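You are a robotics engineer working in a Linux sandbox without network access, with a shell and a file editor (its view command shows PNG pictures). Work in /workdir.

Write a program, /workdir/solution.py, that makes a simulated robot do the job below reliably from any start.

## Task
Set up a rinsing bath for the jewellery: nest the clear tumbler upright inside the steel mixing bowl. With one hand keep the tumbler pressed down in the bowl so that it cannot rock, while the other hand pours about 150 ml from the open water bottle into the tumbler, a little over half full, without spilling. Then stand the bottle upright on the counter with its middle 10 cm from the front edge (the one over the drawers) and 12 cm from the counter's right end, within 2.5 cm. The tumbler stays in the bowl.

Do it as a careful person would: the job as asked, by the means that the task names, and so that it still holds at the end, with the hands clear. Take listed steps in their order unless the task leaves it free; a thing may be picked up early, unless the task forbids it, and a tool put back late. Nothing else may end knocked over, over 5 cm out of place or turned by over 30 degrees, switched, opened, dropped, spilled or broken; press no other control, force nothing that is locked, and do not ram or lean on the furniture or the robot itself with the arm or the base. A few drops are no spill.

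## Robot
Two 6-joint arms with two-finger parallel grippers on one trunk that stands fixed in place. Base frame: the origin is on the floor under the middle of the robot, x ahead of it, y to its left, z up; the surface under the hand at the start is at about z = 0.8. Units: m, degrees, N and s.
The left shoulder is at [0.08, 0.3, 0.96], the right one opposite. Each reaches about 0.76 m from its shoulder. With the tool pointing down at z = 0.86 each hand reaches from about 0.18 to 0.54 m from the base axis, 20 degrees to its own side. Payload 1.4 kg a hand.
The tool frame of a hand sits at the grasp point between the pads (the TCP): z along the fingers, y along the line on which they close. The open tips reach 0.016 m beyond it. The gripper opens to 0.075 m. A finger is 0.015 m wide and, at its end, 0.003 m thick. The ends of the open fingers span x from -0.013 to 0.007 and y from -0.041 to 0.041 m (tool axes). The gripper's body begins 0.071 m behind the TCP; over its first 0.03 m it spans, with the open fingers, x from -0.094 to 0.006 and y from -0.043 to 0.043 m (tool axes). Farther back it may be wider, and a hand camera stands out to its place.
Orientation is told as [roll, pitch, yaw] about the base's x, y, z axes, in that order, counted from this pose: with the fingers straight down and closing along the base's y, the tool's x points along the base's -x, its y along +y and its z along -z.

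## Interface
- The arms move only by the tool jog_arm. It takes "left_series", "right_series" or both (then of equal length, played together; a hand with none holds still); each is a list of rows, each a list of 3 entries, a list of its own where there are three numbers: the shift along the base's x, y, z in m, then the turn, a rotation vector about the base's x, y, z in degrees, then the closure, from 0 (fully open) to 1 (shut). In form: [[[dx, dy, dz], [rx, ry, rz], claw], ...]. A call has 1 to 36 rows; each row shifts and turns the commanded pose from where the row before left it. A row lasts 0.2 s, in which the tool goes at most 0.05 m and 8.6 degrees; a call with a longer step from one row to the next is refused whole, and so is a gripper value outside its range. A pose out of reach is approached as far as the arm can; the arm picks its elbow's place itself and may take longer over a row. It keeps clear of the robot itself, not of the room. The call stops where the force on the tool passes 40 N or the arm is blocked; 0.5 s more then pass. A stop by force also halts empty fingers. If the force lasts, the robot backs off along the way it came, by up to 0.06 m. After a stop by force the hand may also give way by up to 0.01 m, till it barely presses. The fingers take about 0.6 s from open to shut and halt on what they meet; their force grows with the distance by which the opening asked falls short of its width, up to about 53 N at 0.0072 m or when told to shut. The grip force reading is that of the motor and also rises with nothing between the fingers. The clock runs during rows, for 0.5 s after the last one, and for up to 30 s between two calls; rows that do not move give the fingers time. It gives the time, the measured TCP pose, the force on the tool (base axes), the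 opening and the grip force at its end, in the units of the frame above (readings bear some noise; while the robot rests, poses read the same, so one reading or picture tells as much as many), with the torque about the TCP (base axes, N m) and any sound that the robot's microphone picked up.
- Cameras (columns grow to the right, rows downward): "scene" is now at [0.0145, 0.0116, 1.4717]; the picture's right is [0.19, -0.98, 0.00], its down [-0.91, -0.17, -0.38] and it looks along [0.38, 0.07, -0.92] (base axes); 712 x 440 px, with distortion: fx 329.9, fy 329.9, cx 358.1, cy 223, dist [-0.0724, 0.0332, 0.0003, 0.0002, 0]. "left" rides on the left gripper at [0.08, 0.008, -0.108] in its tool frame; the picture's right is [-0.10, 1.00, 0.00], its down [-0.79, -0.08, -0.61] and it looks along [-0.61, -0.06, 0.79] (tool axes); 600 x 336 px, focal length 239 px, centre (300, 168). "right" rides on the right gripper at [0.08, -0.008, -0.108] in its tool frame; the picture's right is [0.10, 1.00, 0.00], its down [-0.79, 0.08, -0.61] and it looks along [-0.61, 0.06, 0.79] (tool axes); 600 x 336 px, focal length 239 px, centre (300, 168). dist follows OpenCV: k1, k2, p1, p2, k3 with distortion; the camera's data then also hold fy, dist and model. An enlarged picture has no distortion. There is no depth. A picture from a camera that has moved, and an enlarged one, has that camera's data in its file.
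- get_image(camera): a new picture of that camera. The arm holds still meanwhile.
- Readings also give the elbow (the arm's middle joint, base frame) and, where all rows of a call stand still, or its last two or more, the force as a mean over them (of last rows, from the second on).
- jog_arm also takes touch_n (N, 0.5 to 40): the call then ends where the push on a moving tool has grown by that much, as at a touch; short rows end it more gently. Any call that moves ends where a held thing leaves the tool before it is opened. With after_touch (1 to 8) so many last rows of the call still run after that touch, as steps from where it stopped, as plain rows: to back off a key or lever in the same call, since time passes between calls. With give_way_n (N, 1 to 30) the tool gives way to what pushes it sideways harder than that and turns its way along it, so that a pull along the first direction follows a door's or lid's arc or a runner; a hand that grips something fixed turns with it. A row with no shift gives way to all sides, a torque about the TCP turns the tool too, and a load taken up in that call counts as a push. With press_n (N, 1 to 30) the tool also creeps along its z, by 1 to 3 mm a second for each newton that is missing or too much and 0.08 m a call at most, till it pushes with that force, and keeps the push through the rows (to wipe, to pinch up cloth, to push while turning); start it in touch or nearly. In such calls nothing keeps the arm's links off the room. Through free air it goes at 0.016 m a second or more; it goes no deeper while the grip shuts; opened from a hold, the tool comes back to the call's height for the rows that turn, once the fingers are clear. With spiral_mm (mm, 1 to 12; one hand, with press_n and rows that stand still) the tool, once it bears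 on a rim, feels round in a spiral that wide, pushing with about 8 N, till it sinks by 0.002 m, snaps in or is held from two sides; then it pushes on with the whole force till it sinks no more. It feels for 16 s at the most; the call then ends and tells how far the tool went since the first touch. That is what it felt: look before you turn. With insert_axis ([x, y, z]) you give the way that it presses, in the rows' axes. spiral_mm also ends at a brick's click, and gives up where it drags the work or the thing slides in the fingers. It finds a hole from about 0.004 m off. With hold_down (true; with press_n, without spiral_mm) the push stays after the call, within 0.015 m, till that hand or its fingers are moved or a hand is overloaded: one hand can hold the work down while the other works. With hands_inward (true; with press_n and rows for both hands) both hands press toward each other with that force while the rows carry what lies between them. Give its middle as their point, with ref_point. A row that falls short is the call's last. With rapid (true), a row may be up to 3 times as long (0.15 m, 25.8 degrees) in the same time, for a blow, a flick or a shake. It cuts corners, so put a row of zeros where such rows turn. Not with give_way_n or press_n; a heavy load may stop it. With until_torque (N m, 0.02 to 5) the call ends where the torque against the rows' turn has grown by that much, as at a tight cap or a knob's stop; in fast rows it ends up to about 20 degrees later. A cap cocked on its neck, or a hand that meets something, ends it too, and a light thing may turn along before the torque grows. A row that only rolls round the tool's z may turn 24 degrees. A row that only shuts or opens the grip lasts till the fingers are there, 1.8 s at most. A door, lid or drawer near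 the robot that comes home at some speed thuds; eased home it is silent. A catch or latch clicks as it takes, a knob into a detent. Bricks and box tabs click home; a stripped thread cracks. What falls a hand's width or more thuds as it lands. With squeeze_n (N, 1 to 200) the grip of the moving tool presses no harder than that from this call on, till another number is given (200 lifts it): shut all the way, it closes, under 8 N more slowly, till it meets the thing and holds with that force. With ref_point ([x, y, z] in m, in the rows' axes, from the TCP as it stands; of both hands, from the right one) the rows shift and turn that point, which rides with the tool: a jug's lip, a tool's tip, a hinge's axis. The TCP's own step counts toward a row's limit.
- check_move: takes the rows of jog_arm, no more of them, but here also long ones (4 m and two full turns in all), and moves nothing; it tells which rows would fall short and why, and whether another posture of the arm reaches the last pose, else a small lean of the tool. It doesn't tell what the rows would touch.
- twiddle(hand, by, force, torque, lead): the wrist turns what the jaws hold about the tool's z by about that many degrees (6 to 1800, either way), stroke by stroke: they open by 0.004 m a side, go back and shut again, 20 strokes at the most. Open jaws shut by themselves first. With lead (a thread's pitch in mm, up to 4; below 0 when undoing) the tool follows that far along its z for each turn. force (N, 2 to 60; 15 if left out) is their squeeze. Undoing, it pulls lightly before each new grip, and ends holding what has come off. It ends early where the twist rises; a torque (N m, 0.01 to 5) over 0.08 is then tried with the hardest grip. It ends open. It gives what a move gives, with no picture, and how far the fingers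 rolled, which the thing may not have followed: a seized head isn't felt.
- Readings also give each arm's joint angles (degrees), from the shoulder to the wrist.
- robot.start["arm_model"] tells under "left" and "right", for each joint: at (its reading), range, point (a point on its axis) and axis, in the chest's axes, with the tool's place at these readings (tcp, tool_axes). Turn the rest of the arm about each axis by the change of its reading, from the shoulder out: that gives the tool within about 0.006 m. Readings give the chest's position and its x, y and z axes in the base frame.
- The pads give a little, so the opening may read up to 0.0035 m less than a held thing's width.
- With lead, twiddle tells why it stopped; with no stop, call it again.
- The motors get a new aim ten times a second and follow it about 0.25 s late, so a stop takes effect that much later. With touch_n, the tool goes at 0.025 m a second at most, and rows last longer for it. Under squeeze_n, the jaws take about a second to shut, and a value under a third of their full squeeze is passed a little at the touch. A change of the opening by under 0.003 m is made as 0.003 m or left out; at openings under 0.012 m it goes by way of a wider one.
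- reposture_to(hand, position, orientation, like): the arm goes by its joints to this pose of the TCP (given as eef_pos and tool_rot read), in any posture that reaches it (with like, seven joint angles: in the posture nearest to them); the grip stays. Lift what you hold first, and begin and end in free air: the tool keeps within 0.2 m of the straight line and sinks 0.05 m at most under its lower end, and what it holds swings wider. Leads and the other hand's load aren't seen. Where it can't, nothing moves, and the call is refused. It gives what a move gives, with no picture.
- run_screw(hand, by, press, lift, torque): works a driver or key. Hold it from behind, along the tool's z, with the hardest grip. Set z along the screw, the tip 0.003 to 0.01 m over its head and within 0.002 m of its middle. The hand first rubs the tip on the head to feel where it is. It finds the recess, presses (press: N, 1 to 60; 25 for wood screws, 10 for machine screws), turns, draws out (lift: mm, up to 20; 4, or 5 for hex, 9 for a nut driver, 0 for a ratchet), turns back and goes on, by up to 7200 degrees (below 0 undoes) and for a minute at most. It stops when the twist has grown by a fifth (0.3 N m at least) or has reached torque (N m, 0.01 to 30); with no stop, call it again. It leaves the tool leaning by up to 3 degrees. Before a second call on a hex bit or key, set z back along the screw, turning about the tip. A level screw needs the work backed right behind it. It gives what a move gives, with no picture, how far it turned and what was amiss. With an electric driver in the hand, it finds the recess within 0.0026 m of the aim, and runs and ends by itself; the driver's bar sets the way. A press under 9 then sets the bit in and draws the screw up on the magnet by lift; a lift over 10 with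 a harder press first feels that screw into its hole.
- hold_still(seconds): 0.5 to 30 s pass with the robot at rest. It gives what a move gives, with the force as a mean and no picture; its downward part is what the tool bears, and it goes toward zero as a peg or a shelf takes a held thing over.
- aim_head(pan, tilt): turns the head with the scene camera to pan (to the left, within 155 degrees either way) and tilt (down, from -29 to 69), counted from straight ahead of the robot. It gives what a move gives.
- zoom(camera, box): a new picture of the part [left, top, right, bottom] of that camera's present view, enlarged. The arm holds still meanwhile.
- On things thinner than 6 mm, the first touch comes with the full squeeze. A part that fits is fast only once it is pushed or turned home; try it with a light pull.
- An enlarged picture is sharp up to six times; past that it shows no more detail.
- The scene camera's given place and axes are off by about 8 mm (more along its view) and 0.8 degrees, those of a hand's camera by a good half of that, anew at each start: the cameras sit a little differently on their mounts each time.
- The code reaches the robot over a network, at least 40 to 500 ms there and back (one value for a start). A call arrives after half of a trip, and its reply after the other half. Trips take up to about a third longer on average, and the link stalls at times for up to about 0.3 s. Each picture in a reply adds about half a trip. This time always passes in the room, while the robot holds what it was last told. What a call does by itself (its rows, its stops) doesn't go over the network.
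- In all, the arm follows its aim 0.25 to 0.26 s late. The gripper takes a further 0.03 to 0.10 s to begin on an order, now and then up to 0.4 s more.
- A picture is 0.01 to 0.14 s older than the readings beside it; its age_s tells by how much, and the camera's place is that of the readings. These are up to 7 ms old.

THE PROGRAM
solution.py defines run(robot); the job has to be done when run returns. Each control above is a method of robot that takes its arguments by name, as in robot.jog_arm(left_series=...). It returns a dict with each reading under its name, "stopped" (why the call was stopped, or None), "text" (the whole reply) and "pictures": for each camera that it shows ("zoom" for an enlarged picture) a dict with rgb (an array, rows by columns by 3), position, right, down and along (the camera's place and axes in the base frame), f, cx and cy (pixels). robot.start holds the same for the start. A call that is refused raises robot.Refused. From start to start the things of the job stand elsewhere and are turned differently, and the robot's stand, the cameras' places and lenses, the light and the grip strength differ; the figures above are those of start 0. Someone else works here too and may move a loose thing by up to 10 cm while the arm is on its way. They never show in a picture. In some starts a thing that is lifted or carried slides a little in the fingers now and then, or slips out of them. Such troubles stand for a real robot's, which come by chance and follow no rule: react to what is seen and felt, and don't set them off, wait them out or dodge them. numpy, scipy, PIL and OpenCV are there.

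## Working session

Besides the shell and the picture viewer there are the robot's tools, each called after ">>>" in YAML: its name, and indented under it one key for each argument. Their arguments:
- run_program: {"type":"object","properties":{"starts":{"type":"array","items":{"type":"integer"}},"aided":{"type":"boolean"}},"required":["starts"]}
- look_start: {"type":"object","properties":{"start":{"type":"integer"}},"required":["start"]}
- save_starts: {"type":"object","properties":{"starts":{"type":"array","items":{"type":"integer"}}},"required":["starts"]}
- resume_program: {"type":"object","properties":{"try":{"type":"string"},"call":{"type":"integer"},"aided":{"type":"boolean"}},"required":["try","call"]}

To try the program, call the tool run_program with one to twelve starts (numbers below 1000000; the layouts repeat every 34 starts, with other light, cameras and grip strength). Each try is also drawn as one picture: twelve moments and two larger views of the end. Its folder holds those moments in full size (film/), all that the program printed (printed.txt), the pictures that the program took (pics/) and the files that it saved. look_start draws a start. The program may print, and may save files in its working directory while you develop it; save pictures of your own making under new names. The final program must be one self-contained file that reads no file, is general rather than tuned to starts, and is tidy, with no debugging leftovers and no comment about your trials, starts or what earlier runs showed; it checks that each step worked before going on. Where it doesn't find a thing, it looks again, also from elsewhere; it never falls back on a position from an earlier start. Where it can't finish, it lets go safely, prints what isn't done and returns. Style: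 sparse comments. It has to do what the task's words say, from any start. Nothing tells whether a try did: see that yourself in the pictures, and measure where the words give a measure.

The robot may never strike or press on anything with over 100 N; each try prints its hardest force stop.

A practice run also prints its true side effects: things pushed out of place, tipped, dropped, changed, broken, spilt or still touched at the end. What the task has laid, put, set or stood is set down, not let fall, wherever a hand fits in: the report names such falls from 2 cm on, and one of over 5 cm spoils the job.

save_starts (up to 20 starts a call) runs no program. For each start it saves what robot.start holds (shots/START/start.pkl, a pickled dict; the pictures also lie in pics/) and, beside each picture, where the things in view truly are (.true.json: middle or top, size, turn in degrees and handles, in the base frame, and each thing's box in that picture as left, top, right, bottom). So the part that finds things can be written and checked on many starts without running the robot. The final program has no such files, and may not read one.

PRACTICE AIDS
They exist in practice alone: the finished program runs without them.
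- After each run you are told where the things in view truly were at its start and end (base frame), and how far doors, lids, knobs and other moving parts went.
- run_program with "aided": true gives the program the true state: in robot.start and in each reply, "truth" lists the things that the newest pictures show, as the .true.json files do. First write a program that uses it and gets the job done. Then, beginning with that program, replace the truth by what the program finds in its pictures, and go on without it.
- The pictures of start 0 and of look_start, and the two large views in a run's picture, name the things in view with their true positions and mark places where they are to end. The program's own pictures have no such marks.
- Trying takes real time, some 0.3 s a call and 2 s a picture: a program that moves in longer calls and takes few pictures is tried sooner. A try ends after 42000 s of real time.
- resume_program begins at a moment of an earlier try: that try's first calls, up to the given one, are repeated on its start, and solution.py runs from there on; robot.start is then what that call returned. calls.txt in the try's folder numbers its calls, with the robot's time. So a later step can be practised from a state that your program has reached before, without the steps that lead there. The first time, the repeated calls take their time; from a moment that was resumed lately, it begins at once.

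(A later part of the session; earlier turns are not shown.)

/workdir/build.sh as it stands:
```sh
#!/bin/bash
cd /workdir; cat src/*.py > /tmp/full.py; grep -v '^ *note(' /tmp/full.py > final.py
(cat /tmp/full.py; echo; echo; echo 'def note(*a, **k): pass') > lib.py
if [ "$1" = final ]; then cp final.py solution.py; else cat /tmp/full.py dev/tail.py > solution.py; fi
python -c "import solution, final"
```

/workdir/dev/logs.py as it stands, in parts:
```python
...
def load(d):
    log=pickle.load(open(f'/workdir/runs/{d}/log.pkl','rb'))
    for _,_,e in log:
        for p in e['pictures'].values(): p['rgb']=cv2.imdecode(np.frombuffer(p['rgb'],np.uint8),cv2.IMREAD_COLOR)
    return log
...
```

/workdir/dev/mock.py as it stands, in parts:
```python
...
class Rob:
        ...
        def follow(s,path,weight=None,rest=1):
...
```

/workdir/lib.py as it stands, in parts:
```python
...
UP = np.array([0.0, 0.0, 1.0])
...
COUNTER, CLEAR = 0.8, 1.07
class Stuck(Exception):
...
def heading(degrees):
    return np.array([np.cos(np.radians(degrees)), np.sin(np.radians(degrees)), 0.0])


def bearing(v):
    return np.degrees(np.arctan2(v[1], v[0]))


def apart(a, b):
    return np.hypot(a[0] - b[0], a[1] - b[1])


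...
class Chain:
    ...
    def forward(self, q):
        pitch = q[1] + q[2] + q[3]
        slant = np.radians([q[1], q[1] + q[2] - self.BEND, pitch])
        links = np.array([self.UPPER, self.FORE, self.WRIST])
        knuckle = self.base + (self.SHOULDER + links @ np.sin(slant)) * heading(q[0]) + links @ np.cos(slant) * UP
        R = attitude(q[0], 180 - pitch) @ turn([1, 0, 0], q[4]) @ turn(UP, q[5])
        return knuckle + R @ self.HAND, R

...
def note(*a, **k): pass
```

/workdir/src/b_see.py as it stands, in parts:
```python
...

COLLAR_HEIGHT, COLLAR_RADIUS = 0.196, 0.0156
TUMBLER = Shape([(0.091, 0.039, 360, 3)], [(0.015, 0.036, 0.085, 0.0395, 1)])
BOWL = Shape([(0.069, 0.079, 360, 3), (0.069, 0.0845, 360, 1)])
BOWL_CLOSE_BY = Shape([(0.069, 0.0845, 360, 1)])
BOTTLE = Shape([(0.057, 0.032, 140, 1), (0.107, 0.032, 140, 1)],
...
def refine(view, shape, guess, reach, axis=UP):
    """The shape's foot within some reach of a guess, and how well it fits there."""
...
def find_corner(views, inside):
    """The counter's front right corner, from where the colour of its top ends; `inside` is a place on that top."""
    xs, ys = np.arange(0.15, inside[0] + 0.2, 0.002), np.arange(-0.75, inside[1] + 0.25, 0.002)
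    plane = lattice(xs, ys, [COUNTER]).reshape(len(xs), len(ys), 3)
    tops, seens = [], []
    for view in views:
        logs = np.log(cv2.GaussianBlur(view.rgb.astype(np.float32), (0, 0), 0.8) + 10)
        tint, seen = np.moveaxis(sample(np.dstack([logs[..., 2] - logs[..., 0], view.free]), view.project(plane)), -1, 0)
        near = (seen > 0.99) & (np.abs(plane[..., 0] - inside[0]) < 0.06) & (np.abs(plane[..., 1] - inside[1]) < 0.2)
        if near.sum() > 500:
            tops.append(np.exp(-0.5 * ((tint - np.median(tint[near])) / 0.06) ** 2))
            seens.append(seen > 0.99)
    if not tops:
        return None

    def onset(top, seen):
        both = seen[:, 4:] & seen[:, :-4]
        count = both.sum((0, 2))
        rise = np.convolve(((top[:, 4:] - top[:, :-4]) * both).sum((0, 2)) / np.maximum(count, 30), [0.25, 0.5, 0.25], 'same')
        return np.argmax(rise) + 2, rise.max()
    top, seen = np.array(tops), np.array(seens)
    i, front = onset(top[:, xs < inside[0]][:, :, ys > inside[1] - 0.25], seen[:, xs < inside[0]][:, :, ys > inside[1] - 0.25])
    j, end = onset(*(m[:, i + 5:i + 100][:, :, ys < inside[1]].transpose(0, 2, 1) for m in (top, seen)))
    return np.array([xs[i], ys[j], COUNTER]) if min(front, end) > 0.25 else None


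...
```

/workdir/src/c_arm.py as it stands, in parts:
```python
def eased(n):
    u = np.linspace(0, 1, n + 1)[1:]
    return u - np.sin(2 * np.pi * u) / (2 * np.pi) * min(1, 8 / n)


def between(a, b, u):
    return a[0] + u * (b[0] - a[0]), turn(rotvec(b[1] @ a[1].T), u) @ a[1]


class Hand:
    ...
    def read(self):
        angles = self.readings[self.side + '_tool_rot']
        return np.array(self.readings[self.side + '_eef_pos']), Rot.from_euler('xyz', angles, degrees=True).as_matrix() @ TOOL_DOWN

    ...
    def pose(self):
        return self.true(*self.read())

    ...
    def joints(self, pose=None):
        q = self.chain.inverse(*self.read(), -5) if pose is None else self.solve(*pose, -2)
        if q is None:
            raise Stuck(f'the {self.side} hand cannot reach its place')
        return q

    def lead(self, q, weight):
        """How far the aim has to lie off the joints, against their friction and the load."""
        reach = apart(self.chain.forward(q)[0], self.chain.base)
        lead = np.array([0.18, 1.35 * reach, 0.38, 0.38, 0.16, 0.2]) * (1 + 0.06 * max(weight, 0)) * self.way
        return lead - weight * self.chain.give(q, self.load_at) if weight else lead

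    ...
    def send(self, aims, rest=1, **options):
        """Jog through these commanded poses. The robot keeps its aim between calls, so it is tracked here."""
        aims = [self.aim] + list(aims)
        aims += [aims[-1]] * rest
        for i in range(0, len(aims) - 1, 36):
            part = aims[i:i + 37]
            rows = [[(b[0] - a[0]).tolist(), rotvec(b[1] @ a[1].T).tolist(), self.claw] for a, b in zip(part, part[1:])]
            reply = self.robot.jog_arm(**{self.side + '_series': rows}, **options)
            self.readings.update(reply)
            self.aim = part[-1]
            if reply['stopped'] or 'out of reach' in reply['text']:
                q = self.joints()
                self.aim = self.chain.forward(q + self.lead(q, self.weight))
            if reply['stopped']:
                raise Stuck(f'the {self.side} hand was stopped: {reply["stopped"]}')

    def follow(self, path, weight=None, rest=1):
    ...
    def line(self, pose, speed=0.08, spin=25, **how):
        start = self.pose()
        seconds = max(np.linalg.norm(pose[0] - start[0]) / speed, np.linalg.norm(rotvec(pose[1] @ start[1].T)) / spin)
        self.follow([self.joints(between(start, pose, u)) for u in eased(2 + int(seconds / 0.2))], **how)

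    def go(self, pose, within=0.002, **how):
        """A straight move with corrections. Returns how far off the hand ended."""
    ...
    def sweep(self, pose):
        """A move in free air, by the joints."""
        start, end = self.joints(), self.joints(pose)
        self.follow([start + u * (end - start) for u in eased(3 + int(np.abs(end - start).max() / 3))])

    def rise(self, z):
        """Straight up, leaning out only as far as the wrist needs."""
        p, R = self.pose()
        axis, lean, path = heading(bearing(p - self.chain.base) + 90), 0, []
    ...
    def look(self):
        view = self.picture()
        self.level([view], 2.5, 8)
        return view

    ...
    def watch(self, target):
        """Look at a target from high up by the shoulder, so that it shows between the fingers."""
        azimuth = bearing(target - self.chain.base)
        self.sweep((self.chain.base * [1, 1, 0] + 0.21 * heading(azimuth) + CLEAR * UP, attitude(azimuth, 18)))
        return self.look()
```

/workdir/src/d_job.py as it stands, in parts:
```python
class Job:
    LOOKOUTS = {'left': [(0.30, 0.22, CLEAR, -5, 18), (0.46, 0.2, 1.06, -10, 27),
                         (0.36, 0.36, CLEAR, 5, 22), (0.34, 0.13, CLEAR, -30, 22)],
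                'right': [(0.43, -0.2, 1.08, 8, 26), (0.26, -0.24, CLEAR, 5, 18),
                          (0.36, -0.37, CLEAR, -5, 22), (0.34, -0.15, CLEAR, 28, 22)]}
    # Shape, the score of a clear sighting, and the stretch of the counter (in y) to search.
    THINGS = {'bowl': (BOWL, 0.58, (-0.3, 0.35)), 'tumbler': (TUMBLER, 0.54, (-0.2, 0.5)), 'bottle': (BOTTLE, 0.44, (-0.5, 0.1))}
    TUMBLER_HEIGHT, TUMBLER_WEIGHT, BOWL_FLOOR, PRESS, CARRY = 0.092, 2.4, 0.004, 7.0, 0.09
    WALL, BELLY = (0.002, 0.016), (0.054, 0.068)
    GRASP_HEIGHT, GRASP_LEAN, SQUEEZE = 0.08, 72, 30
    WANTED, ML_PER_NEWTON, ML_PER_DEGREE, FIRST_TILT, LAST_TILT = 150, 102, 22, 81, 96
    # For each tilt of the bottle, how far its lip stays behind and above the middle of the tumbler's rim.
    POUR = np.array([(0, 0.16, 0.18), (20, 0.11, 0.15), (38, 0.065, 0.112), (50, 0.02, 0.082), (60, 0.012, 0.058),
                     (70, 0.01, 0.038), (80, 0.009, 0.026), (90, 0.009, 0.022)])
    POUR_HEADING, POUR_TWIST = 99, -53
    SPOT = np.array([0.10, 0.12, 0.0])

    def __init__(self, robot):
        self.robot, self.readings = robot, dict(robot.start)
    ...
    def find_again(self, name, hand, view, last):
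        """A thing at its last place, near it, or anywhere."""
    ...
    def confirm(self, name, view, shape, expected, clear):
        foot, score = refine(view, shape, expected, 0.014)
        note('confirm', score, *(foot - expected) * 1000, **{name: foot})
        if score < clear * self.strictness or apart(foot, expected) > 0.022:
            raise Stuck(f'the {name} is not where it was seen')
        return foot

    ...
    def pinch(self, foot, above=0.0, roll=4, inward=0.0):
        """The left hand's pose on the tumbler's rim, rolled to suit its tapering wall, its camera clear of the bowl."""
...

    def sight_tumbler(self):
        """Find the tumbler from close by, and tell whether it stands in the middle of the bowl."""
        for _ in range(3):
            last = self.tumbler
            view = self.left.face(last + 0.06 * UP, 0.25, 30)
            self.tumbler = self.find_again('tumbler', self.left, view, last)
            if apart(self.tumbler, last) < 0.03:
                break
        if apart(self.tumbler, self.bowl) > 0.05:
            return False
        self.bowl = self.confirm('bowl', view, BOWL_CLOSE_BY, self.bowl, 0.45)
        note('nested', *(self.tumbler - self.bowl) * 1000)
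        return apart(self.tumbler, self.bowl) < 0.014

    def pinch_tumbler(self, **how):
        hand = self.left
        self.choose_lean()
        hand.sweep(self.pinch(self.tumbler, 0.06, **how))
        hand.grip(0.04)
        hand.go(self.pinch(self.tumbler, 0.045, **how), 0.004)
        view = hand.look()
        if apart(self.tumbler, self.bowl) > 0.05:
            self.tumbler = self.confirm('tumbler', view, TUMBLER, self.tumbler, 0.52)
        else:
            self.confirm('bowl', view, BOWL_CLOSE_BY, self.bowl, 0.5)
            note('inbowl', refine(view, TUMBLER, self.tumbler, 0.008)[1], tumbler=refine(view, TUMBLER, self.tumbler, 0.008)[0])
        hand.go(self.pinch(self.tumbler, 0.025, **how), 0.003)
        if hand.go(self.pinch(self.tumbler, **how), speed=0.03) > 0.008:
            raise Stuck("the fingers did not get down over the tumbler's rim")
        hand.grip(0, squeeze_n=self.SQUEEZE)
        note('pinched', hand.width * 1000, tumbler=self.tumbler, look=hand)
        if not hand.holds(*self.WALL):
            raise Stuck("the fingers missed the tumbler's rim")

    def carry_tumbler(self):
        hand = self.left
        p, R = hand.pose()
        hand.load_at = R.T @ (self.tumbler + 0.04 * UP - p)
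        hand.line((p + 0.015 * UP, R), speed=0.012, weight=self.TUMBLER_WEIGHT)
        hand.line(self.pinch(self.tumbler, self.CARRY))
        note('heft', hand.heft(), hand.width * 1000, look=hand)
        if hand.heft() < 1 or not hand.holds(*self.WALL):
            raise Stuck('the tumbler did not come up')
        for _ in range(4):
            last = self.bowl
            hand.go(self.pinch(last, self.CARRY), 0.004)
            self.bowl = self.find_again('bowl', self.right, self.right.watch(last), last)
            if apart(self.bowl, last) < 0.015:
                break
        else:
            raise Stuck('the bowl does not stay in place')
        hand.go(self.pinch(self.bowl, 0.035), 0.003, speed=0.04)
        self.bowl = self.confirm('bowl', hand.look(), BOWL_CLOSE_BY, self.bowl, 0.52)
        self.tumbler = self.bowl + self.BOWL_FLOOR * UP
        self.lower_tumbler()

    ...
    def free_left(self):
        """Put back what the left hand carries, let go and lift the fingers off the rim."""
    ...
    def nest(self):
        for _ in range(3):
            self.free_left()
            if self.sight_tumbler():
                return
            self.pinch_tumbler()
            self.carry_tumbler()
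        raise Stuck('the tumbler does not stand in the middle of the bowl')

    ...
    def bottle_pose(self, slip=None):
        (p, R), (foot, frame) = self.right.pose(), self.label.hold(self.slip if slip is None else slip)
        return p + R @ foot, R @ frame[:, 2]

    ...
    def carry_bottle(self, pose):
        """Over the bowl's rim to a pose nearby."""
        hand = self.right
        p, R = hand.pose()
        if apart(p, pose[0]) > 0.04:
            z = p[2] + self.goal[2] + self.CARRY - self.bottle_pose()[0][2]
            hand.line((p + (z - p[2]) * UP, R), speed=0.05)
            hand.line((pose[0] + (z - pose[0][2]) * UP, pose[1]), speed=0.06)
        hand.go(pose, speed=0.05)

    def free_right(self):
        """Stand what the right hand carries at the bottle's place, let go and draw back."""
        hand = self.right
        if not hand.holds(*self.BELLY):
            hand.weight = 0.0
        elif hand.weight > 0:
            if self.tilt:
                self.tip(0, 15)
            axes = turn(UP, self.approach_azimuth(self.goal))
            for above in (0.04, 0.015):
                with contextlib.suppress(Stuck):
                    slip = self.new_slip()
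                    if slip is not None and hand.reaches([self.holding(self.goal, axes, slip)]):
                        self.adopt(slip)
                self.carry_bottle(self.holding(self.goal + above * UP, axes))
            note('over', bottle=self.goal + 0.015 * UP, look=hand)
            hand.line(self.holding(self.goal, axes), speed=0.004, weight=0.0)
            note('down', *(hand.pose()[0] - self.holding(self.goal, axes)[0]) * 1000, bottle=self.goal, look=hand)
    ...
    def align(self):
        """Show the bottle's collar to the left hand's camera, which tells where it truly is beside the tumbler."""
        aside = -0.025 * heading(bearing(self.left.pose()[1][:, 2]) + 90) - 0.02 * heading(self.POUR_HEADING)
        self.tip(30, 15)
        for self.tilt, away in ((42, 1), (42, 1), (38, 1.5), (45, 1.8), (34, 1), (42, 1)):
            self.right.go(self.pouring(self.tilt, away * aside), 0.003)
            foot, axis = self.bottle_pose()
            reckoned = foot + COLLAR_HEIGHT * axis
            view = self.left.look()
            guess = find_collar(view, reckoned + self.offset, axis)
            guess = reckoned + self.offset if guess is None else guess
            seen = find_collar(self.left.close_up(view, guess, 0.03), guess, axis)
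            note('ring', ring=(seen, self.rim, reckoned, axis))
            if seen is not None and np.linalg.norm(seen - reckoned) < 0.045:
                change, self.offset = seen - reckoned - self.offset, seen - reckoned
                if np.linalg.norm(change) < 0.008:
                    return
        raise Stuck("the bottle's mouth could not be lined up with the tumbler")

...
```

```bash
cd /workdir; cat runs/014_start25/notes.txt | head -60; cat runs/014_start25/printed.txt | tail -30; ls runs/014_start25 runs/014_start25/film; echo; cat runs/014_start24/notes.txt; tail -3 runs/014_start24/calls.txt
```

```text
12 find 4.00 0.67 bowl[12,2,-9]
12 find 4.00 0.71 tumbler[11,16,0]
12 find 2.00 0.50 bottle[15,-6,1]
12 corner  corner[4,-8,0]
14 again 0.77 tumbler[7,-1,-3]
17       go 0.00 0.95 0.13
18 confirm 0.44 -4.75 7.50 1.25 tumbler[81,36,-2]
18 RETRY the tumbler is not where it was seen 
22 again 0.09 tumbler[104,11,-8]
22 wider 0.81 tumbler[6,-4,-3]
24 again 0.85 tumbler[4,-5,-3]
27       go 0.00 1.92 0.09
28 confirm 0.70 8.50 1.25 -4.75 tumbler[12,-3,-8]
29       go 0.00 1.15 0.12
30       go 0.00 1.36 0.18
32 pinched 8.50 tumbler[12,-3,-8]
35 heft 2.68 8.50
36       go 0.00 1.75 0.41
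38 again 0.54 bowl[16,-3,-9]
38 wider 0.54 bowl[16,-3,-9]
39       go 0.00 0.90 0.14
40 confirm 0.73 -9.25 1.50 4.50 bowl[7,-1,-4]
42       go 1.00 1.71 0.25
43 over  tumbler[7,-1,-6]t4
45 seated -1.60 1.43 -2.28 tumbler[7,-2,-6]t3
51 again 0.79 tumbler[9,-1,-2]
51 confirm 0.66 5.00 3.75 -3.50 bowl[12,3,-8]
51 nested -2.50 -4.25 10.00
54       go 0.00 1.03 0.28
55 confirm 0.63 -5.00 -4.75 2.50 bowl[7,-2,-5]
55 inbowl 0.78 tumbler[8,-1,-5]
56       go 0.00 1.32 0.26
57       go 0.00 1.97 0.13
59 pinched 6.90 tumbler[8,0,-2]
61 pressed -1.04 0.41 -1.90 -0.15 0.53 0.31 0.50 0.00 8.70 tumbler[8,0,-2]
63 again 0.49 bottle[11,-5,1]
63 wider 0.49 bottle[11,-5,1]
63 corner  corner[0,-8,0]
65       go 0.00 0.84 0.17
66 confirm 0.55 -1.75 0.00 -3.50 bottle[9,-5,-3]
67       go 0.00 1.11 0.52
68 confirm 0.45 3.50 2.00 2.00 bottle[12,-3,-1]
69       go 0.00 0.58 0.24
70 confirm 0.57 -3.00 2.00 0.25 bottle[9,-1,-1]
71       go 0.00 0.88 0.09
74 taken 61.2 5.30 bottle[10,-1,0]
75 RETRY the right hand was stopped: stopped in row 8 (right hand): the held thing left the tool; the commanded pose is now the measured one 
80 again 0.32 bottle[16,-1,-3]
80 wider 0.32 bottle[16,-1,-3]
80 find 1.00 0.32 bottle[15,-2,-2]
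83 find 2.00 0.32 bottle[16,-2,-2]
86 find 3.00 0.32 bottle[16,-2,-2]
89 find 4.00 0.55 bottle[12,-4,4]
89 corner  corner[0,-8,0]
94       go 3.00 51.6 9.17
95 confirm 0.50 1.25 7.00 -5.75 bottle[13,3,-1]
99       go 3.00 60.1 10.1
100 confirm 0.33 -6.00 -4.75 -2.00 bottle[7,-1,-3]
100 RETRY the bottle is not where it was seen 
104 again 0.32 bottle[16,-1,-2]
the tumbler is not where it was seen; trying again
the right hand was stopped: stopped in row 8 (right hand): the held thing left the tool; the commanded pose is now the measured one; trying again
the bottle is not where it was seen; trying again
the bottle is not where it was seen; trying again
the bottle is not where it was seen; trying again
the bottle is not where it was seen; trying again
the bottle is not where it was seen; trying again
Gave up: the bottle is not where it was seen. Not done: pouring 150 ml into the tumbler; standing the bottle at its place; checking that the tumbler stays in the bowl.
runs/014_start25:
calls.txt
film
film.png
log.pkl
notes.txt
pics
printed.txt
solution.py

runs/014_start25/film:
00_0s.png
01_33s.png
02_60s.png
03_83s.png
04_108s.png
05_143s.png
06_168s.png
07_217s.png
08_282s.png
09_349s.png
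10_447s.png
11_533s.png

12 find 4.00 0.77 bowl[-3,8,-2]
12 find 4.00 0.84 tumbler[-2,-3,1]
12 find 2.00 0.50 bottle[2,5,-1]
12 corner  corner[-6,8,0]
14 again 0.77 tumbler[-3,-3,2]
17       go 0.00 0.90 0.17
18 confirm 0.74 2.25 2.25 3.00 tumbler[-1,-1,5]
19       go 0.00 0.49 0.20
20       go 0.00 1.73 0.12
22 pinched 8.70 tumbler[-2,-2,4]t1
25 heft 2.35 6.80
27       go 1.00 1.09 0.29
29 again 0.77 bowl[-5,8,-6]
31       go 1.00 0.88 0.41
32 confirm 0.71 2.25 -10.2 12.2 bowl[-3,-3,6]
33       go 0.00 1.79 0.06
34 over  tumbler[-7,0,2]t6
36 seated -0.93 -0.37 -0.33 tumbler[-5,1,3]t7
42 again 0.80 tumbler[-4,-6,4]
42 confirm 0.71 -3.00 -1.00 -1.75 bowl[-6,-4,5]
42 nested 0.75 -3.00 3.00
45       go 0.00 2.55 0.27
46 confirm 0.66 5.75 -5.25 2.00 bowl[0,-9,7]
46 inbowl 0.68 tumbler[-2,-4,6]
47       go 0.00 0.94 0.05
48       go 0.00 1.01 0.05
50 pinched 8.70 tumbler[-2,-5,4]t1
52 pressed -1.17 1.29 -3.01 -0.15 0.92 0.19 1.20 0.20 8.90 tumbler[-2,-5,4]
54 again 0.64 bottle[0,-1,2]
54 corner  corner[-8,-2,0]
56       go 0.00 0.96 0.39
57 confirm 0.61 -5.75 -1.75 6.50 bottle[-6,-2,8]
59       go 1.00 0.67 0.35
60 confirm 0.59 4.25 2.75 3.25 bottle[-2,0,12]
62       go 1.00 1.64 0.25
63 confirm 0.65 -2.00 -0.25 1.00 bottle[-4,0,13]
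64       go 0.00 0.77 0.17
67 taken 61.9 5.55 bottle[-4,1,15]t2
70       go 0.00 1.10 0.21
71     label 0.98 -0.50 -0.75 0.25
83     weigh 5.20 5.12
83 POURED 0.00
85       go 0.00 2.35 0.35
87 ring  seen-rim [-15,-115,89] seen-guess [-7,-11,-9] true [-11,-120,85] t43 tumbler t0
88       go 0.00 1.96 0.28
90 ring  None true [0,-111,93] t43 tumbler t0
91       go 0.00 0.77 0.40
93 ring  seen-rim [-12,-139,108] seen-guess [-7,-13,-7] true [-8,-139,101] t39 tumbler t0
95     label 0.90 -3.50 -2.13 1.00
98     label 0.88 -4.37 -3.12 1.75
100 top 81.0 81.0 1.50 -0.10 8.70 None true [11,-30,33] t83 tumbler t0
102     label 0.84 -4.37 -3.38 1.75
102 held 81.0 81.0 tumbler[-2,-5,4]
105     label 0.92 -3.62 -2.38 1.25
117     weigh 3.79 3.71
117 POURED 144.1
118     label 0.86 -5.37 -4.63 2.00
123       go 2.00 0.39 0.79
124     label 0.87 -5.12 -4.25 1.75
126       go 1.00 1.72 0.60
127 over  bottle[-6,3,13]t2
129 down -1.35 1.29 -1.82 bottle[-5,0,12]
134 again 0.58 bottle[-3,2,4]
134 corner  corner[-6,2,0]
134 STOOD 3.50 0.75 -0.00
140 confirm 0.73 -1.75 -3.25 -1.00 tumbler[-5,-7,3]
142 end 
142 300.1 s zoom
143 302.8 s jog_arm
144 306.0 s jog_arm
```

```bash
cd /workdir; cat dev/logs.py; cat dev/truth.py; cat dev/ruler.py
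```

```text
import pickle,cv2,numpy as np,sys
sys.path[:0]=['/workdir','/workdir/dev']
from util import sheet,label,dots
def load(d):
    log=pickle.load(open(f'/workdir/runs/{d}/log.pkl','rb'))
    for _,_,e in log:
        for p in e['pictures'].values(): p['rgb']=cv2.imdecode(np.frombuffer(p['rgb'],np.uint8),cv2.IMREAD_COLOR)
    return log
def upright(im): return np.ascontiguousarray(im[::-1,::-1])
def views(d):
    "every hand picture of a run as a placed View, by call number"
    import lib
    log=load(d); out={}; truth={}
    class R:
        start=log[0][2]
        def get_image(self,camera): return self.reply
    r=R(); readings=dict(r.start); H={s:lib.Hand(r,s,readings) for s in('left','right')}; first={'left':[],'right':[]}
    for i,(name,kw,e) in enumerate(log):
        for t in e.get('truth') or []:
            if 'centre' in t: truth[t['name']]=t
        if 'left_eef_pos' in e: readings.update(e)
        if name in('get_image','zoom') and kw['camera'] in H:
            s=kw['camera']; h=H[s]; r.reply={'pictures':{s:list(e['pictures'].values())[0]}}
            if len(first[s])<3:
                v=h.picture(); first[s].append(v)
                if len(first[s])==3: h.calibrate(first[s])
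            elif name=='zoom': v=h.picture(); h.place_camera(v)
            else: v=h.look()
            v.side=s; v.truth=dict(truth); v.hand=h; v.n=i; out[i]=v
            v.T={k:np.array(truth[n]['centre'])-[0,0,z] for k,n,z in(('bowl','wash bowl',.035),('tumbler','tumbler',.046),('bottle','water bottle',.1065)) if n in truth}
        for v in out.values():
            if not hasattr(v,'pose') and len(first[v.side])==3: v.pose=v.hand.true(*v.read); v.skew=v.hand.skew.copy(); v.mount=v.hand.mount
    return out,log
def show(v,*outlines,s=1.5,text='',mask=False):
    im=cv2.resize((v.rgb*(0.6+0.4*v.free[...,None])).astype(np.uint8) if mask else v.rgb,None,fx=s,fy=s,interpolation=cv2.INTER_CUBIC)
    for o,c in zip(outlines,[(255,0,255),(0,255,0),(0,200,255),(255,255,0)]): dots(im,v.project(o),c,s)
    return label(upright(im),f'{v.n} {text}')
if __name__=='__main__':
    log=load(sys.argv[1]); ns=[int(a) for a in sys.argv[3:]]
    if len(ns)==2 and ns[1]<0: ns=[i for i in range(ns[0],min(-ns[1]+1,len(log))) if log[i][2]['pictures']]
    sheet([label(upright(p['rgb']),f'{i} {c}') for i in ns for c,p in log[i][2]['pictures'].items()],int(sys.argv[2]),'/workdir/view/a.png')
import json,numpy as np
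def layout(s):
    s%=34; T={}
    for c in ['scene','left','right']:
        for t in json.load(open(f'/workdir/shots/{s}/pics/000_{c}.true.json'))['things']:
            if 'centre' in t: T.setdefault(t['name'],np.array(t['centre']))
            elif t['name']=='wash bowl': T.setdefault('wash bowl',np.array(t['top'])+[0,0,.031])
    T['corner']=T['lid']+[-0.21,-0.15,-0.006]
    return T
import sys; sys.path[:0]=['/workdir/dev','/workdir']
from logs import *; from lib import *
PROF=np.array([[0,.03],[.01,.032],[.125,.032],[.135,.0315],[.143,.029],[.18,.0165],[.19,.0135],[.213,.013]])
def ruler(v,foot,hs,rad,axis=UP,s=2,arcs=((-35,-5),(185,215)),text=''):
    im=cv2.resize(v.rgb,None,fx=s,fy=s,interpolation=cv2.INTER_CUBIC); t=unit((v.eye-foot)-((v.eye-foot)@axis)*axis); tags=[]
    for k,h in enumerate(hs):
        for a0,a1 in arcs:
            P=v.project([foot+h*axis+rad(h)*turn(axis,a)@t for a in np.linspace(a0,a1,20)])*s+(s-1)/2
            cv2.polylines(im,[np.round(P*16).astype(np.int32)],False,(255,0,0) if k%2==0 else (0,0,255),1,cv2.LINE_AA,4)
            if k%2==0: tags.append((P[0],h))
    im=upright(im)
    for P,h in tags: cv2.putText(im,f'{h*1000:.0f}',(int(im.shape[1]-P[0])+2,int(im.shape[0]-P[1])+4),0,.4,(255,0,0),1,cv2.LINE_AA)
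    return label(im,f'{v.n} {text}')
def zoomfit(v,shape,guess,blur=2.5):
    f=lambda feet,b: shape.match(v,feet,UP,blur=b,floor=2.)
    g=guess+lattice(around(.006,.001),around(.006,.001),around(.006,.001)); best=g[np.argmax(f(g,4.))]
    return climb(lambda x:f(x,blur),best,.0006)
```

```bash
cd /workdir; cp -r src src_v2; python - <<'E'
import re
def sub(f,a,b):
    s=open(f).read(); assert s.count(a)==1,(f,a,s.count(a)); open(f,'w').write(s.replace(a,b))
c='src/c_arm.py'; d='src/d_job.py'; b='src/b_see.py'
sub(c,"""            self.aim = part[-1]
            if reply['stopped'] or 'out of reach' in reply['text']:
                q = self.joints()
                self.aim = self.chain.forward(q + self.lead(q, self.weight))
            if reply['stopped']:
                raise Stuck(f'the {self.side} hand was stopped: {reply["stopped"]}')
""","""            self.aim = self.read() if reply['stopped'] else part[-1]
            if reply['stopped']:
                raise Stuck(f'the {self.side} hand was stopped: {reply["stopped"]}')
            if 'out of reach' in reply['text']:
                self.anchor()

    def anchor(self):
        \"\"\"Reckon the robot's aim anew from where the hand has come to rest.\"\"\"
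        q = self.joints()
        self.aim = self.chain.forward(q + self.lead(q, self.weight))
""")
sub(c,"""        self.follow([start + u * (end - start) for u in eased(3 + int(np.abs(end - start).max() / 3))])
""","""        self.follow([start + u * (end - start) for u in eased(3 + int(np.abs(end - start).max() / 3))])
        note('      swept', np.linalg.norm(self.pose()[0] - pose[0]) * 1000, np.abs(self.joints() - end).max())
        if np.linalg.norm(self.pose()[0] - pose[0]) > 0.012:
            self.anchor()
""")
sub(d,"""        view = hand.look()
        if apart(self.tumbler, self.bowl) > 0.05:
            self.tumbler = self.confirm('tumbler', view, TUMBLER, self.tumbler, 0.52)
        else:
            self.confirm('bowl', view, BOWL_CLOSE_BY, self.bowl, 0.5)
            note('inbowl', refine(view, TUMBLER, self.tumbler, 0.008)[1], tumbler=refine(view, TUMBLER, self.tumbler, 0.008)[0])
""","""        self.tumbler = self.confirm('tumbler', hand.look(), TUMBLER, self.tumbler, 0.52)
""")
sub(d,"return apart(self.tumbler, self.bowl) < 0.014","return apart(self.tumbler, self.bowl) < 0.018")
sub(d,"((42, 1), (42, 1), (38, 1.5), (45, 1.8), (34, 1), (42, 1))","((40, 1.5), (40, 1.5), (45, 1.8), (36, 1.8), (42, 1), (40, 2.2))")
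sub(d,"150, 102, 22, 81, 96","150, 97, 22, 80, 96")
sub(d,"""        \"\"\"Over the bowl's rim to a pose nearby.\"\"\"
        hand = self.right
        p, R = hand.pose()
        if apart(p, pose[0]) > 0.04:
            z = p[2] + self.goal[2] + self.CARRY - self.bottle_pose()[0][2]
            hand.line((p + (z - p[2]) * UP, R), speed=0.05)
            hand.line((pose[0] + (z - pose[0][2]) * UP, pose[1]), speed=0.06)
        hand.go(pose, speed=0.05)
""","""        \"\"\"The open bottle goes round the bowl, low over the counter.\"\"\"
        hand, start = self.right, self.right.pose()
        if apart(start[0], pose[0]) > 0.04:
            z = start[0][2] + self.goal[2] + self.SKIM - self.bottle_pose()[0][2]
            ends = [(p + (z - p[2]) * UP, R) for p, R in (start, pose)]
            berth = min(apart(p, self.bowl) for p, _ in ends)
            path = [between(*ends, u) for u in eased(6 + int(apart(start[0], pose[0]) / 0.01))]
            path = [(p + max(berth - apart(p, self.bowl), 0) * heading(bearing(p - self.bowl)), R) for p, R in path]
            hand.line(ends[0], speed=0.03)
            hand.follow([hand.joints(step) for step in path])
        hand.go(pose, speed=0.03)
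""")
sub(d,"GRASP_HEIGHT, GRASP_LEAN, SQUEEZE = 0.08, 72, 30","GRASP_HEIGHT, GRASP_LEAN, SQUEEZE, SKIM = 0.08, 72, 30, 0.025")
sub(d,"for above in (0.04, 0.015):","for above in (self.SKIM, 0.015):")
sub(d,"""        for _ in range(4):
            last = self.bowl
            hand.go(self.pinch(last, self.CARRY), 0.004)
            self.bowl = self.find_again('bowl', self.right, self.right.watch(last), last)
            if apart(self.bowl, last) < 0.015:
                break
""","""        for _ in range(4):
            hand.go(self.pinch(self.bowl, self.CARRY), 0.004)
            if self.sight_bowl():
                break
""")
sub(d,"""    def sight_tumbler(self):
""","""    def sight_bowl(self):
        \"\"\"Find the bowl from the right hand, and tell whether it has stayed where it was.\"\"\"
        last = self.bowl
        self.bowl = self.find_again('bowl', self.right, self.right.watch(last), last)
        return apart(self.bowl, last) < 0.015

    def sight_tumbler(self):
""")
sub(d,"""            self.free_left()
            if self.sight_tumbler():
""","""            self.free_left()
            if self.strictness < 1:
                self.sight_bowl()
            if self.sight_tumbler():
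""")
sub(b,"""    return np.array([xs[i], ys[j], COUNTER]) if min(front, end) > 0.25 else None""",
"""    return np.array([xs[i], ys[j], COUNTER]) + EDGE_SPILL if min(front, end) > 0.25 else None""")
sub(b,"""COLLAR_HEIGHT, COLLAR_RADIUS = 0.196, 0.0156
""","""COLLAR_HEIGHT, COLLAR_RADIUS = 0.196, 0.0156
# How far the colour of the counter's top seems to reach beyond its front edge and its end.
EDGE_SPILL = np.array([0.008, 0.002, 0.0])
""")
E
sed -i 's/EDGE_SPILL/FRINGE/g' src/b_see.py; ./build.sh; grep -h "stopped" -r runs/*/calls.txt | head; python - <<'E'
import sys; sys.path[:0]=['/workdir/dev']
import glob,pickle,collections
c=collections.Counter()
for f in glob.glob('/workdir/runs/*/log.pkl'):
    try: log=pickle.load(open(f,'rb'))
    except Exception as e: continue
    for x in log:
        try: n,kw,e=x
        except: break
        if e.get('stopped'): c[e['stopped'][:200]]+=1
        if 'out of reach' in (e.get('text') or ''): c['OOR '+e['text'][:200]]+=1
for k,v in c.items(): print(v,k)
E
(time python dev/mock.py plain $(seq 0 16) > /tmp/m1.txt) 2>&1 | grep real & python dev/mock.py plain $(seq 17 33) > /tmp/m2.txt; wait; cat /tmp/m1.txt /tmp/m2.txt
```

```text
1 stopped in row 8 (right hand): the held thing left the tool; the commanded pose is now the measured one
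1 OOR t: 526.0
left_eef_pos: [0.5303, 0.145, 0.9035]
left_tool_rot: [-3.5, -62.0, -28.7]
left_ft_force: [0.6, 0.6, 0.9]
left_mean force: [0.28, 0.12, 0.87]
left_ft_torque: [0.03, 0.13, -0.04]
left_gripper_w
1 OOR t: 147.7
left_eef_pos: [0.6768, 0.1712, 0.9197]
left_tool_rot: [-2.5, -64.6, -22.8]
left_ft_force: [2.0, -0.4, 0.5]
left_mean force: [3.0, -0.5, 0.52]
left_ft_torque: [0.0, 0.01, -0.01]
left_gripper_w
real	1m7.055s
0  t=370 lean 60 Poured about 145 ml. Done.  {'l-bowl': (8, 'lower_tumbler'), 'r-bot': (8, 'survey0.89')}
1  t=373 lean 60 Poured about 145 ml. Done.  {'l-bowl': (8, 'lower_tumbler')}
2  t=373 lean 60 Poured about 145 ml. Done.  {'l-bowl': (8, 'lower_tumbler')}
3  t=376 lean 60 Poured about 145 ml. Done.  {'l-bowl': (8, 'lower_tumbler')}
4  t=374 lean 60 Poured about 145 ml. Done.  {'l-bowl': (8, 'lower_tumbler')}
5  t=368 lean 60 Poured about 145 ml. Done.  {'l-bowl': (8, 'lower_tumbler')}
6  t=374 lean 60 Poured about 145 ml. Done.  {'l-bowl': (8, 'lower_tumbler')}
7  t=381 lean 60 Poured about 145 ml. Done.  {'l-bowl': (8, 'lower_tumbler')}
8  t=379 lean 60 Poured about 145 ml. Done.  {'l-bowl': (8, 'lower_tumbler')}
9  t=375 lean 60 Poured about 145 ml. Done.  {'l-bowl': (8, 'lower_tumbler')}
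10  t=380 lean 60 Poured about 145 ml. Done.  {'l-bowl': (8, 'lower_tumbler')}
11  t=379 lean 60 Poured about 145 ml. Done.  {'l-bowl': (8, 'lower_tumbler'), 'r-bot': (4, 'survey0.89')}
12  t=379 lean 60 Poured about 145 ml. Done.  {'l-bowl': (8, 'lower_tumbler')}
13  t=380 lean 60 Poured about 145 ml. Done.  {'l-bowl': (8, 'lower_tumbler')}
14  t=379 lean 60 Poured about 145 ml. Done.  {'l-bowl': (8, 'lower_tumbler')}
15  t=381 lean 60 Poured about 145 ml. Done.  {'l-bowl': (8, 'lower_tumbler')}
16  t=375 lean 60 Poured about 145 ml. Done.  {'l-bowl': (8, 'lower_tumbler')}
17  t=367 lean 60 Poured about 145 ml. Done.  {'l-bowl': (8, 'lower_tumbler')}
18  t=375 lean 60 Poured about 145 ml. Done.  {'l-bowl': (8, 'lower_tumbler')}
19  t=375 lean 60 Poured about 145 ml. Done.  {'l-bowl': (8, 'lower_tumbler'), 'r-bot': (11, 'survey0.89')}
20  t=380 lean 60 Poured about 145 ml. Done.  {'l-bowl': (8, 'lower_tumbler')}
21  t=375 lean 60 Poured about 145 ml. Done.  {'l-bowl': (8, 'lower_tumbler')}
22  t=377 lean 60 Poured about 145 ml. Done.  {'l-bowl': (8, 'lower_tumbler')}
23  t=372 lean 60 Poured about 145 ml. Done.  {'l-bowl': (8, 'lower_tumbler')}
24  t=373 lean 60 Poured about 145 ml. Done.  {'l-bowl': (8, 'lower_tumbler')}
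25  t=381 lean 60 Poured about 145 ml. Done.  {'l-bowl': (8, 'lower_tumbler')}
26  t=379 lean 60 Poured about 145 ml. Done.  {'l-bowl': (8, 'lower_tumbler')}
27  t=374 lean 60 Poured about 145 ml. Done.  {'l-bowl': (8, 'lower_tumbler')}
28  t=378 lean 60 Poured about 145 ml. Done.  {'l-bowl': (8, 'lower_tumbler')}
29  t=378 lean 60 Poured about 145 ml. Done.  {'l-bowl': (8, 'lower_tumbler')}
30  t=376 lean 60 Poured about 145 ml. Done.  {'l-bowl': (8, 'lower_tumbler'), 'r-bot': (-3, 'survey0.88')}
31  t=371 lean 60 Poured about 145 ml. Done.  {'l-bowl': (8, 'lower_tumbler')}
32  t=370 lean 60 Poured about 145 ml. Done.  {'l-bowl': (8, 'lower_tumbler'), 'r-bot': (8, 'survey0.89')}
33  t=371 lean 60 Poured about 145 ml. Done.  {'l-bowl': (8, 'lower_tumbler')}
```

```bash
cd /workdir; python - <<'E'
import sys; sys.path[:0]=['/workdir/dev']
from logs import *
log=load('014_start25')
for i in range(71,82):
    n,kw,e=log[i]
    if 'right_eef_pos' in e: print(i,n,len(kw.get('right_series',[])),e['t'],e['right_eef_pos'],e['right_tool_rot'],e['right_gripper_width'],e['right_finger_force'],e['right_ft_force'],e['stopped'],[ (t['centre'],t.get('tilt')) for t in e.get('truth') or [] if t['name']=='water bottle'])
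print(log[75][2]['text'][:1500])
E
python dev/logs.py 014_start25 3 70 73 80 83 86 89
```

```text
71 jog_arm 7 153.1 [0.4886, -0.2594, 0.8727] [-7.9, -68.8, 12.8] 0.075 0.1 [-2.0, -1.6, 1.6] None [([0.48, -0.26, 0.906], 0)]
72 jog_arm 3 155.1 [0.4895, -0.2595, 0.8719] [-8.1, -68.6, 12.9] 0.0612 29.8 [-2.4, -1.7, 0.0] None [([0.48, -0.26, 0.907], 0)]
74 jog_arm 13 159.1 [0.4836, -0.2595, 0.8847] [-7.8, -66.8, 12.7] 0.0612 29.5 [0.1, -0.2, -6.1] None [([0.474, -0.26, 0.918], 0)]
75 jog_arm 10 162.6 [0.5021, -0.2565, 1.0017] [-11.3, -75.5, 16.3] 0.0223 26.9 [-1.1, 0.8, -0.7] stopped in row 8 (right hand): the held thing left the tool; the commanded pose is now the measured one [([0.466, -0.25, 0.908], 5)]
76 jog_arm 3 164.4 [0.5019, -0.2557, 1.0018] [-11.3, -75.5, 16.5] 0.075 0.0 [0.3, 0.1, 0.5] None [([0.466, -0.242, 0.907], 0)]
77 jog_arm 12 167.6 [0.4195, -0.2642, 0.9613] [-7.1, -65.0, 12.4] 0.075 0.2 [2.9, -0.5, -1.2] None [([0.466, -0.241, 0.907], 0)]
78 jog_arm 10 170.4 [0.4045, -0.2656, 1.0066] [-5.4, -54.9, 11.0] 0.075 0.0 [-2.6, -0.8, -2.1] None [([0.466, -0.241, 0.907], 0)]
79 jog_arm 26 176.5 [0.2503, -0.2816, 1.0052] [-0.5, -3.9, 8.4] 0.075 0.1 [0.2, 0.3, -0.5] None [([0.467, -0.241, 0.907], 0)]
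81 jog_arm 6 179.7 [0.2361, -0.2827, 0.9823] [-0.3, 3.0, 8.4] 0.075 0.0 [-0.4, -0.1, 1.7] None [([0.467, -0.24, 0.907], 0)]
t: 162.6
left_eef_pos: [0.5134, 0.1506, 0.8831]
left_tool_rot: [-5.4, -57.5, -26.6]
left_ft_force: [-1.3, 1.2, 0.3]
left_ft_torque: [-0.03, 0.06, -0.08]
left_gripper_width: 0.0067
left_finger_force: 43.1
left_joint angles: [13.2, 19.6, 0.0, 123.0, -18.6, 73.4, -7.5]
left_elbow: [0.1661, 0.2752, 1.2087]
right_eef_pos: [0.5021, -0.2565, 1.0017]
right_tool_rot: [-11.3, -75.5, 16.3]
right_ft_force: [-1.1, 0.8, -0.7]
right_ft_torque: [0.01, -0.02, 0.04]
right_gripper_width: 0.0223
right_finger_force: 26.9
right_joint angles: [6.6, -4.3, 0.0, 136.5, -28.0, 91.9, -2.4]
right_elbow: [0.0601, -0.2999, 1.2229]
right joints allow a turn about the tool's z of: [120.0, -110.0]
chest position: [-0.0001, -0.0, 0.9599]
chest axes: [[1.0, 0.0, 0.0], [0.0, 1.0, 0.0], [0.0, 0.0, 1.0]]
stopped in row 8 (right hand): the held thing left the tool; the commanded pose is now the measured one
```

View /workdir/view/a.png

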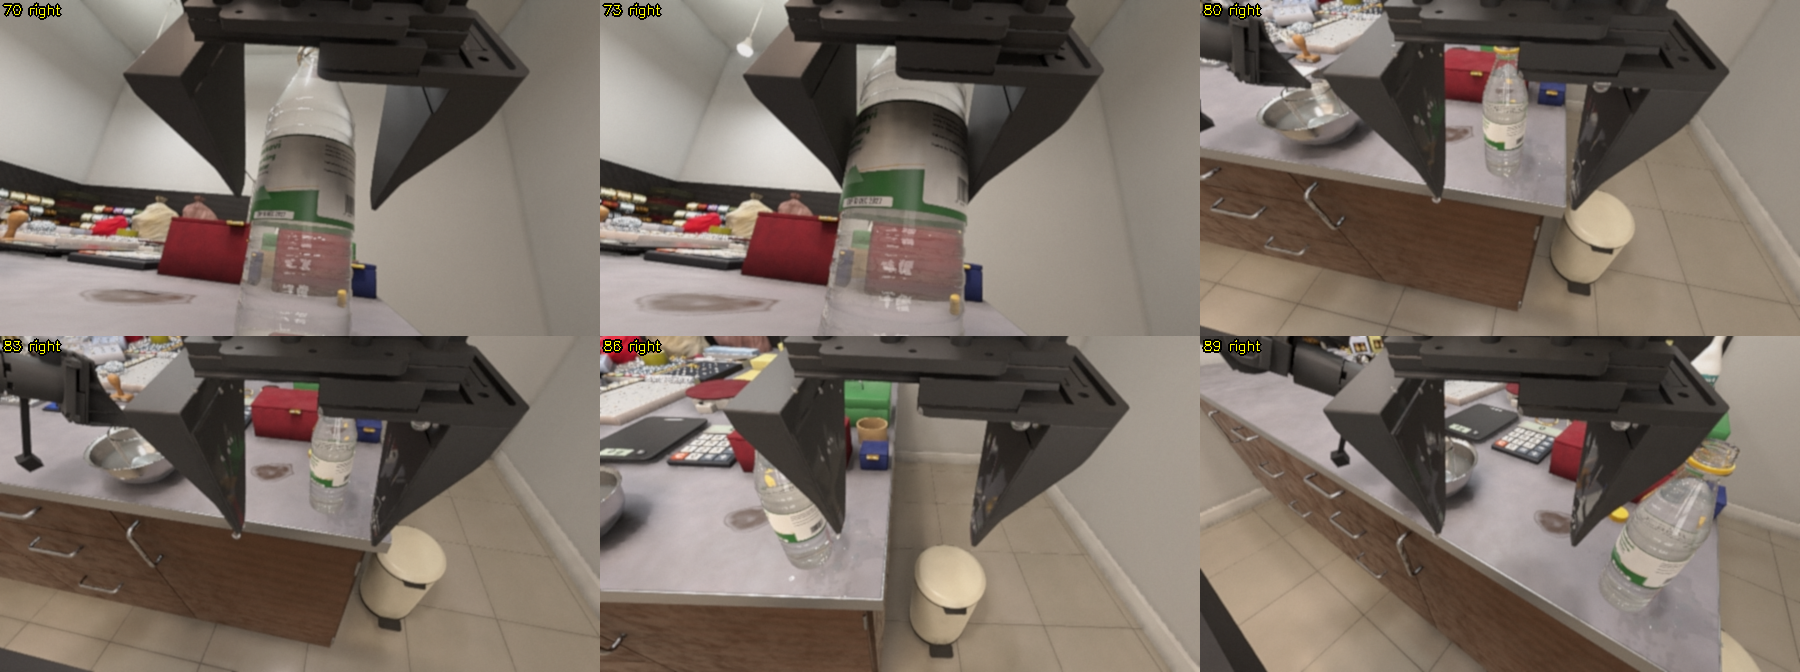

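```bash
cd /workdir; (python dev/mock.py slip $(seq 0 3 33); python dev/mock.py tumbler $(seq 1 3 33); python dev/mock.py low 3 8) > /tmp/m1.txt 2>&1 & (python dev/mock.py bowl $(seq 0 2 33); python dev/mock.py bottle $(seq 0 2 33)) > /tmp/m2.txt 2>&1; wait; cut -c1-330 /tmp/m1.txt /tmp/m2.txt | sed "s/'l-bowl': (8, 'lower_tumbler')//"
```

```text
0  t=441 lean 60 the bottle has slid too far in the fingers; trying again Poured about 149 ml. Done.  {, 'r-bot': (8, 'survey0.89')}
3  t=447 lean 60 the bottle has slid too far in the fingers; trying again Poured about 149 ml. Done.  {'arms': (0, 'tip72'), , 'r-bowl': (9, 'tip'), 'r-tum': (8, 'tip')}
6  t=446 lean 60 the bottle has slid too far in the fingers; trying again Poured about 149 ml. Done.  {}
9  t=434 lean 60 the bottle has slid too far in the fingers; trying again Poured about 149 ml. Done.  {'arms': (5, 'tip72'), , 'r-bowl': (9, 'tip'), 'r-tum': (8, 'tip')}
12  t=450 lean 60 the bottle has slid too far in the fingers; trying again Poured about 149 ml. Done.  {}
15  t=454 lean 60 the bottle has slid too far in the fingers; trying again Poured about 149 ml. Done.  {'arms': (-4, 'tip72'), , 'r-bowl': (9, 'tip'), 'r-tum': (8, 'tip')}
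18  t=446 lean 60 the bottle has slid too far in the fingers; trying again Poured about 149 ml. Done.  {}
21  t=443 lean 60 the bottle has slid too far in the fingers; trying again Poured about 149 ml. Done.  {'arms': (6, 'tip72'), , 'r-bowl': (9, 'tip'), 'r-tum': (8, 'tip')}
24  t=443 lean 60 the bottle has slid too far in the fingers; trying again Poured about 149 ml. Done.  {}
27  t=443 lean 60 the bottle has slid too far in the fingers; trying again Poured about 149 ml. Done.  {'arms': (2, 'tip72'), , 'r-bowl': (9, 'tip'), 'r-tum': (8, 'tip')}
30  t=448 lean 60 the bottle has slid too far in the fingers; trying again Poured about 149 ml. Done.  {, 'r-bot': (-3, 'survey0.88')}
33  t=439 lean 60 the bottle has slid too far in the fingers; trying again Poured about 149 ml. Done.  {'arms': (5, 'tip72'), , 'r-bowl': (9, 'tip'), 'r-tum': (8, 'tip')}
1 tumbler t=324 lean 60 Poured about 145 ml. Done.  {}
4 tumbler t=324 lean 60 Poured about 145 ml. Done.  {}
7 tumbler t=331 lean 60 Poured about 145 ml. Done.  {}
10 tumbler t=330 lean 60 Poured about 145 ml. Done.  {}
13 tumbler t=330 lean 60 Poured about 145 ml. Done.  {}
16 tumbler t=325 lean 60 Poured about 145 ml. Done.  {}
19 tumbler t=325 lean 60 Poured about 145 ml. Done.  {, 'r-bot': (11, 'survey0.89')}
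22 tumbler t=325 lean 60 Poured about 145 ml. Done.  {}
25 tumbler t=330 lean 60 Poured about 145 ml. Done.  {}
28 tumbler t=326 lean 60 Poured about 145 ml. Done.  {}
31 tumbler t=318 lean 60 Poured about 145 ml. Done.  {}
3  t=457 lean 60 Poured about 148 ml. Done.  {}
8  t=460 lean 60 Poured about 148 ml. Done.  {}
0 bowl t=325 lean 60 Poured about 145 ml. Done.  {, 'r-bot': (8, 'survey0.89')}
2 bowl t=327 lean 60 Poured about 145 ml. Done.  {}
4 bowl t=325 lean 60 Poured about 145 ml. Done.  {}
6 bowl t=328 lean 60 Poured about 145 ml. Done.  {}
8 bowl t=300 lean 60 Poured about 145 ml. long row 0.008292934968695324 8.869604404032964; trying again long row 0.008281775748388483 8.867045579731768; trying again long row 0.0077399331595409265 8.860738922535669; trying again long row 0.007735542181075406 8.862166675586726; trying again long row 0.007855684788620613 8.8622339
10 bowl t=331 lean 60 Poured about 145 ml. Done.  {}
12 bowl t=333 lean 60 Poured about 145 ml. Done.  {}
14 bowl t=324 lean 60 Poured about 145 ml. Done.  {}
16 bowl t=327 lean 60 Poured about 145 ml. Done.  {}
18 bowl t=370 lean 65 the left hand cannot reach the tumbler or the bowl; trying again Poured about 145 ml. Done.  {}
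20 bowl t=323 lean 60 Poured about 145 ml. Done.  {}
22 bowl t=327 lean 60 Poured about 145 ml. Done.  {}
24 bowl t=327 lean 60 Poured about 145 ml. Done.  {}
26 bowl t=332 lean 60 Poured about 145 ml. Done.  {}
28 bowl t=329 lean 60 Poured about 145 ml. Done.  {}
30 bowl t=328 lean 60 Poured about 145 ml. Done.  {, 'r-bot': (-3, 'survey0.88')}
32 bowl t=323 lean 60 Poured about 145 ml. Done.  {, 'r-bot': (8, 'survey0.89'), 'r-bowl': (4, 'take_bottle')}
0 bottle t=321 lean 60 Poured about 145 ml. Done.  {, 'r-bot': (8, 'survey0.89')}
2 bottle t=325 lean 60 Poured about 145 ml. Done.  {}
4 bottle t=322 lean 60 Poured about 145 ml. Done.  {}
6 bottle t=325 lean 60 Poured about 145 ml. Done.  {}
8 bottle t=329 lean 60 Poured about 145 ml. Done.  {}
10 bottle t=330 lean 60 Poured about 145 ml. Done.  {}
12 bottle t=330 lean 60 Poured about 145 ml. Done.  {}
14 bottle t=326 lean 60 Poured about 145 ml. Done.  {}
16 bottle t=320 lean 60 Poured about 145 ml. Done.  {}
18 bottle t=322 lean 60 Poured about 145 ml. Done.  {}
20 bottle t=323 lean 60 Poured about 145 ml. Done.  {}
22 bottle t=324 lean 60 Poured about 145 ml. Done.  {}
24 bottle t=325 lean 60 Poured about 145 ml. Done.  {}
26 bottle t=325 lean 60 Poured about 145 ml. Done.  {}
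28 bottle t=327 lean 60 Poured about 145 ml. Done.  {}
30 bottle t=324 lean 60 Poured about 145 ml. Done.  {, 'r-bot': (-3, 'survey0.88')}
32 bottle t=321 lean 60 Poured about 145 ml. Done.  {, 'r-bot': (8, 'survey0.89')}
```

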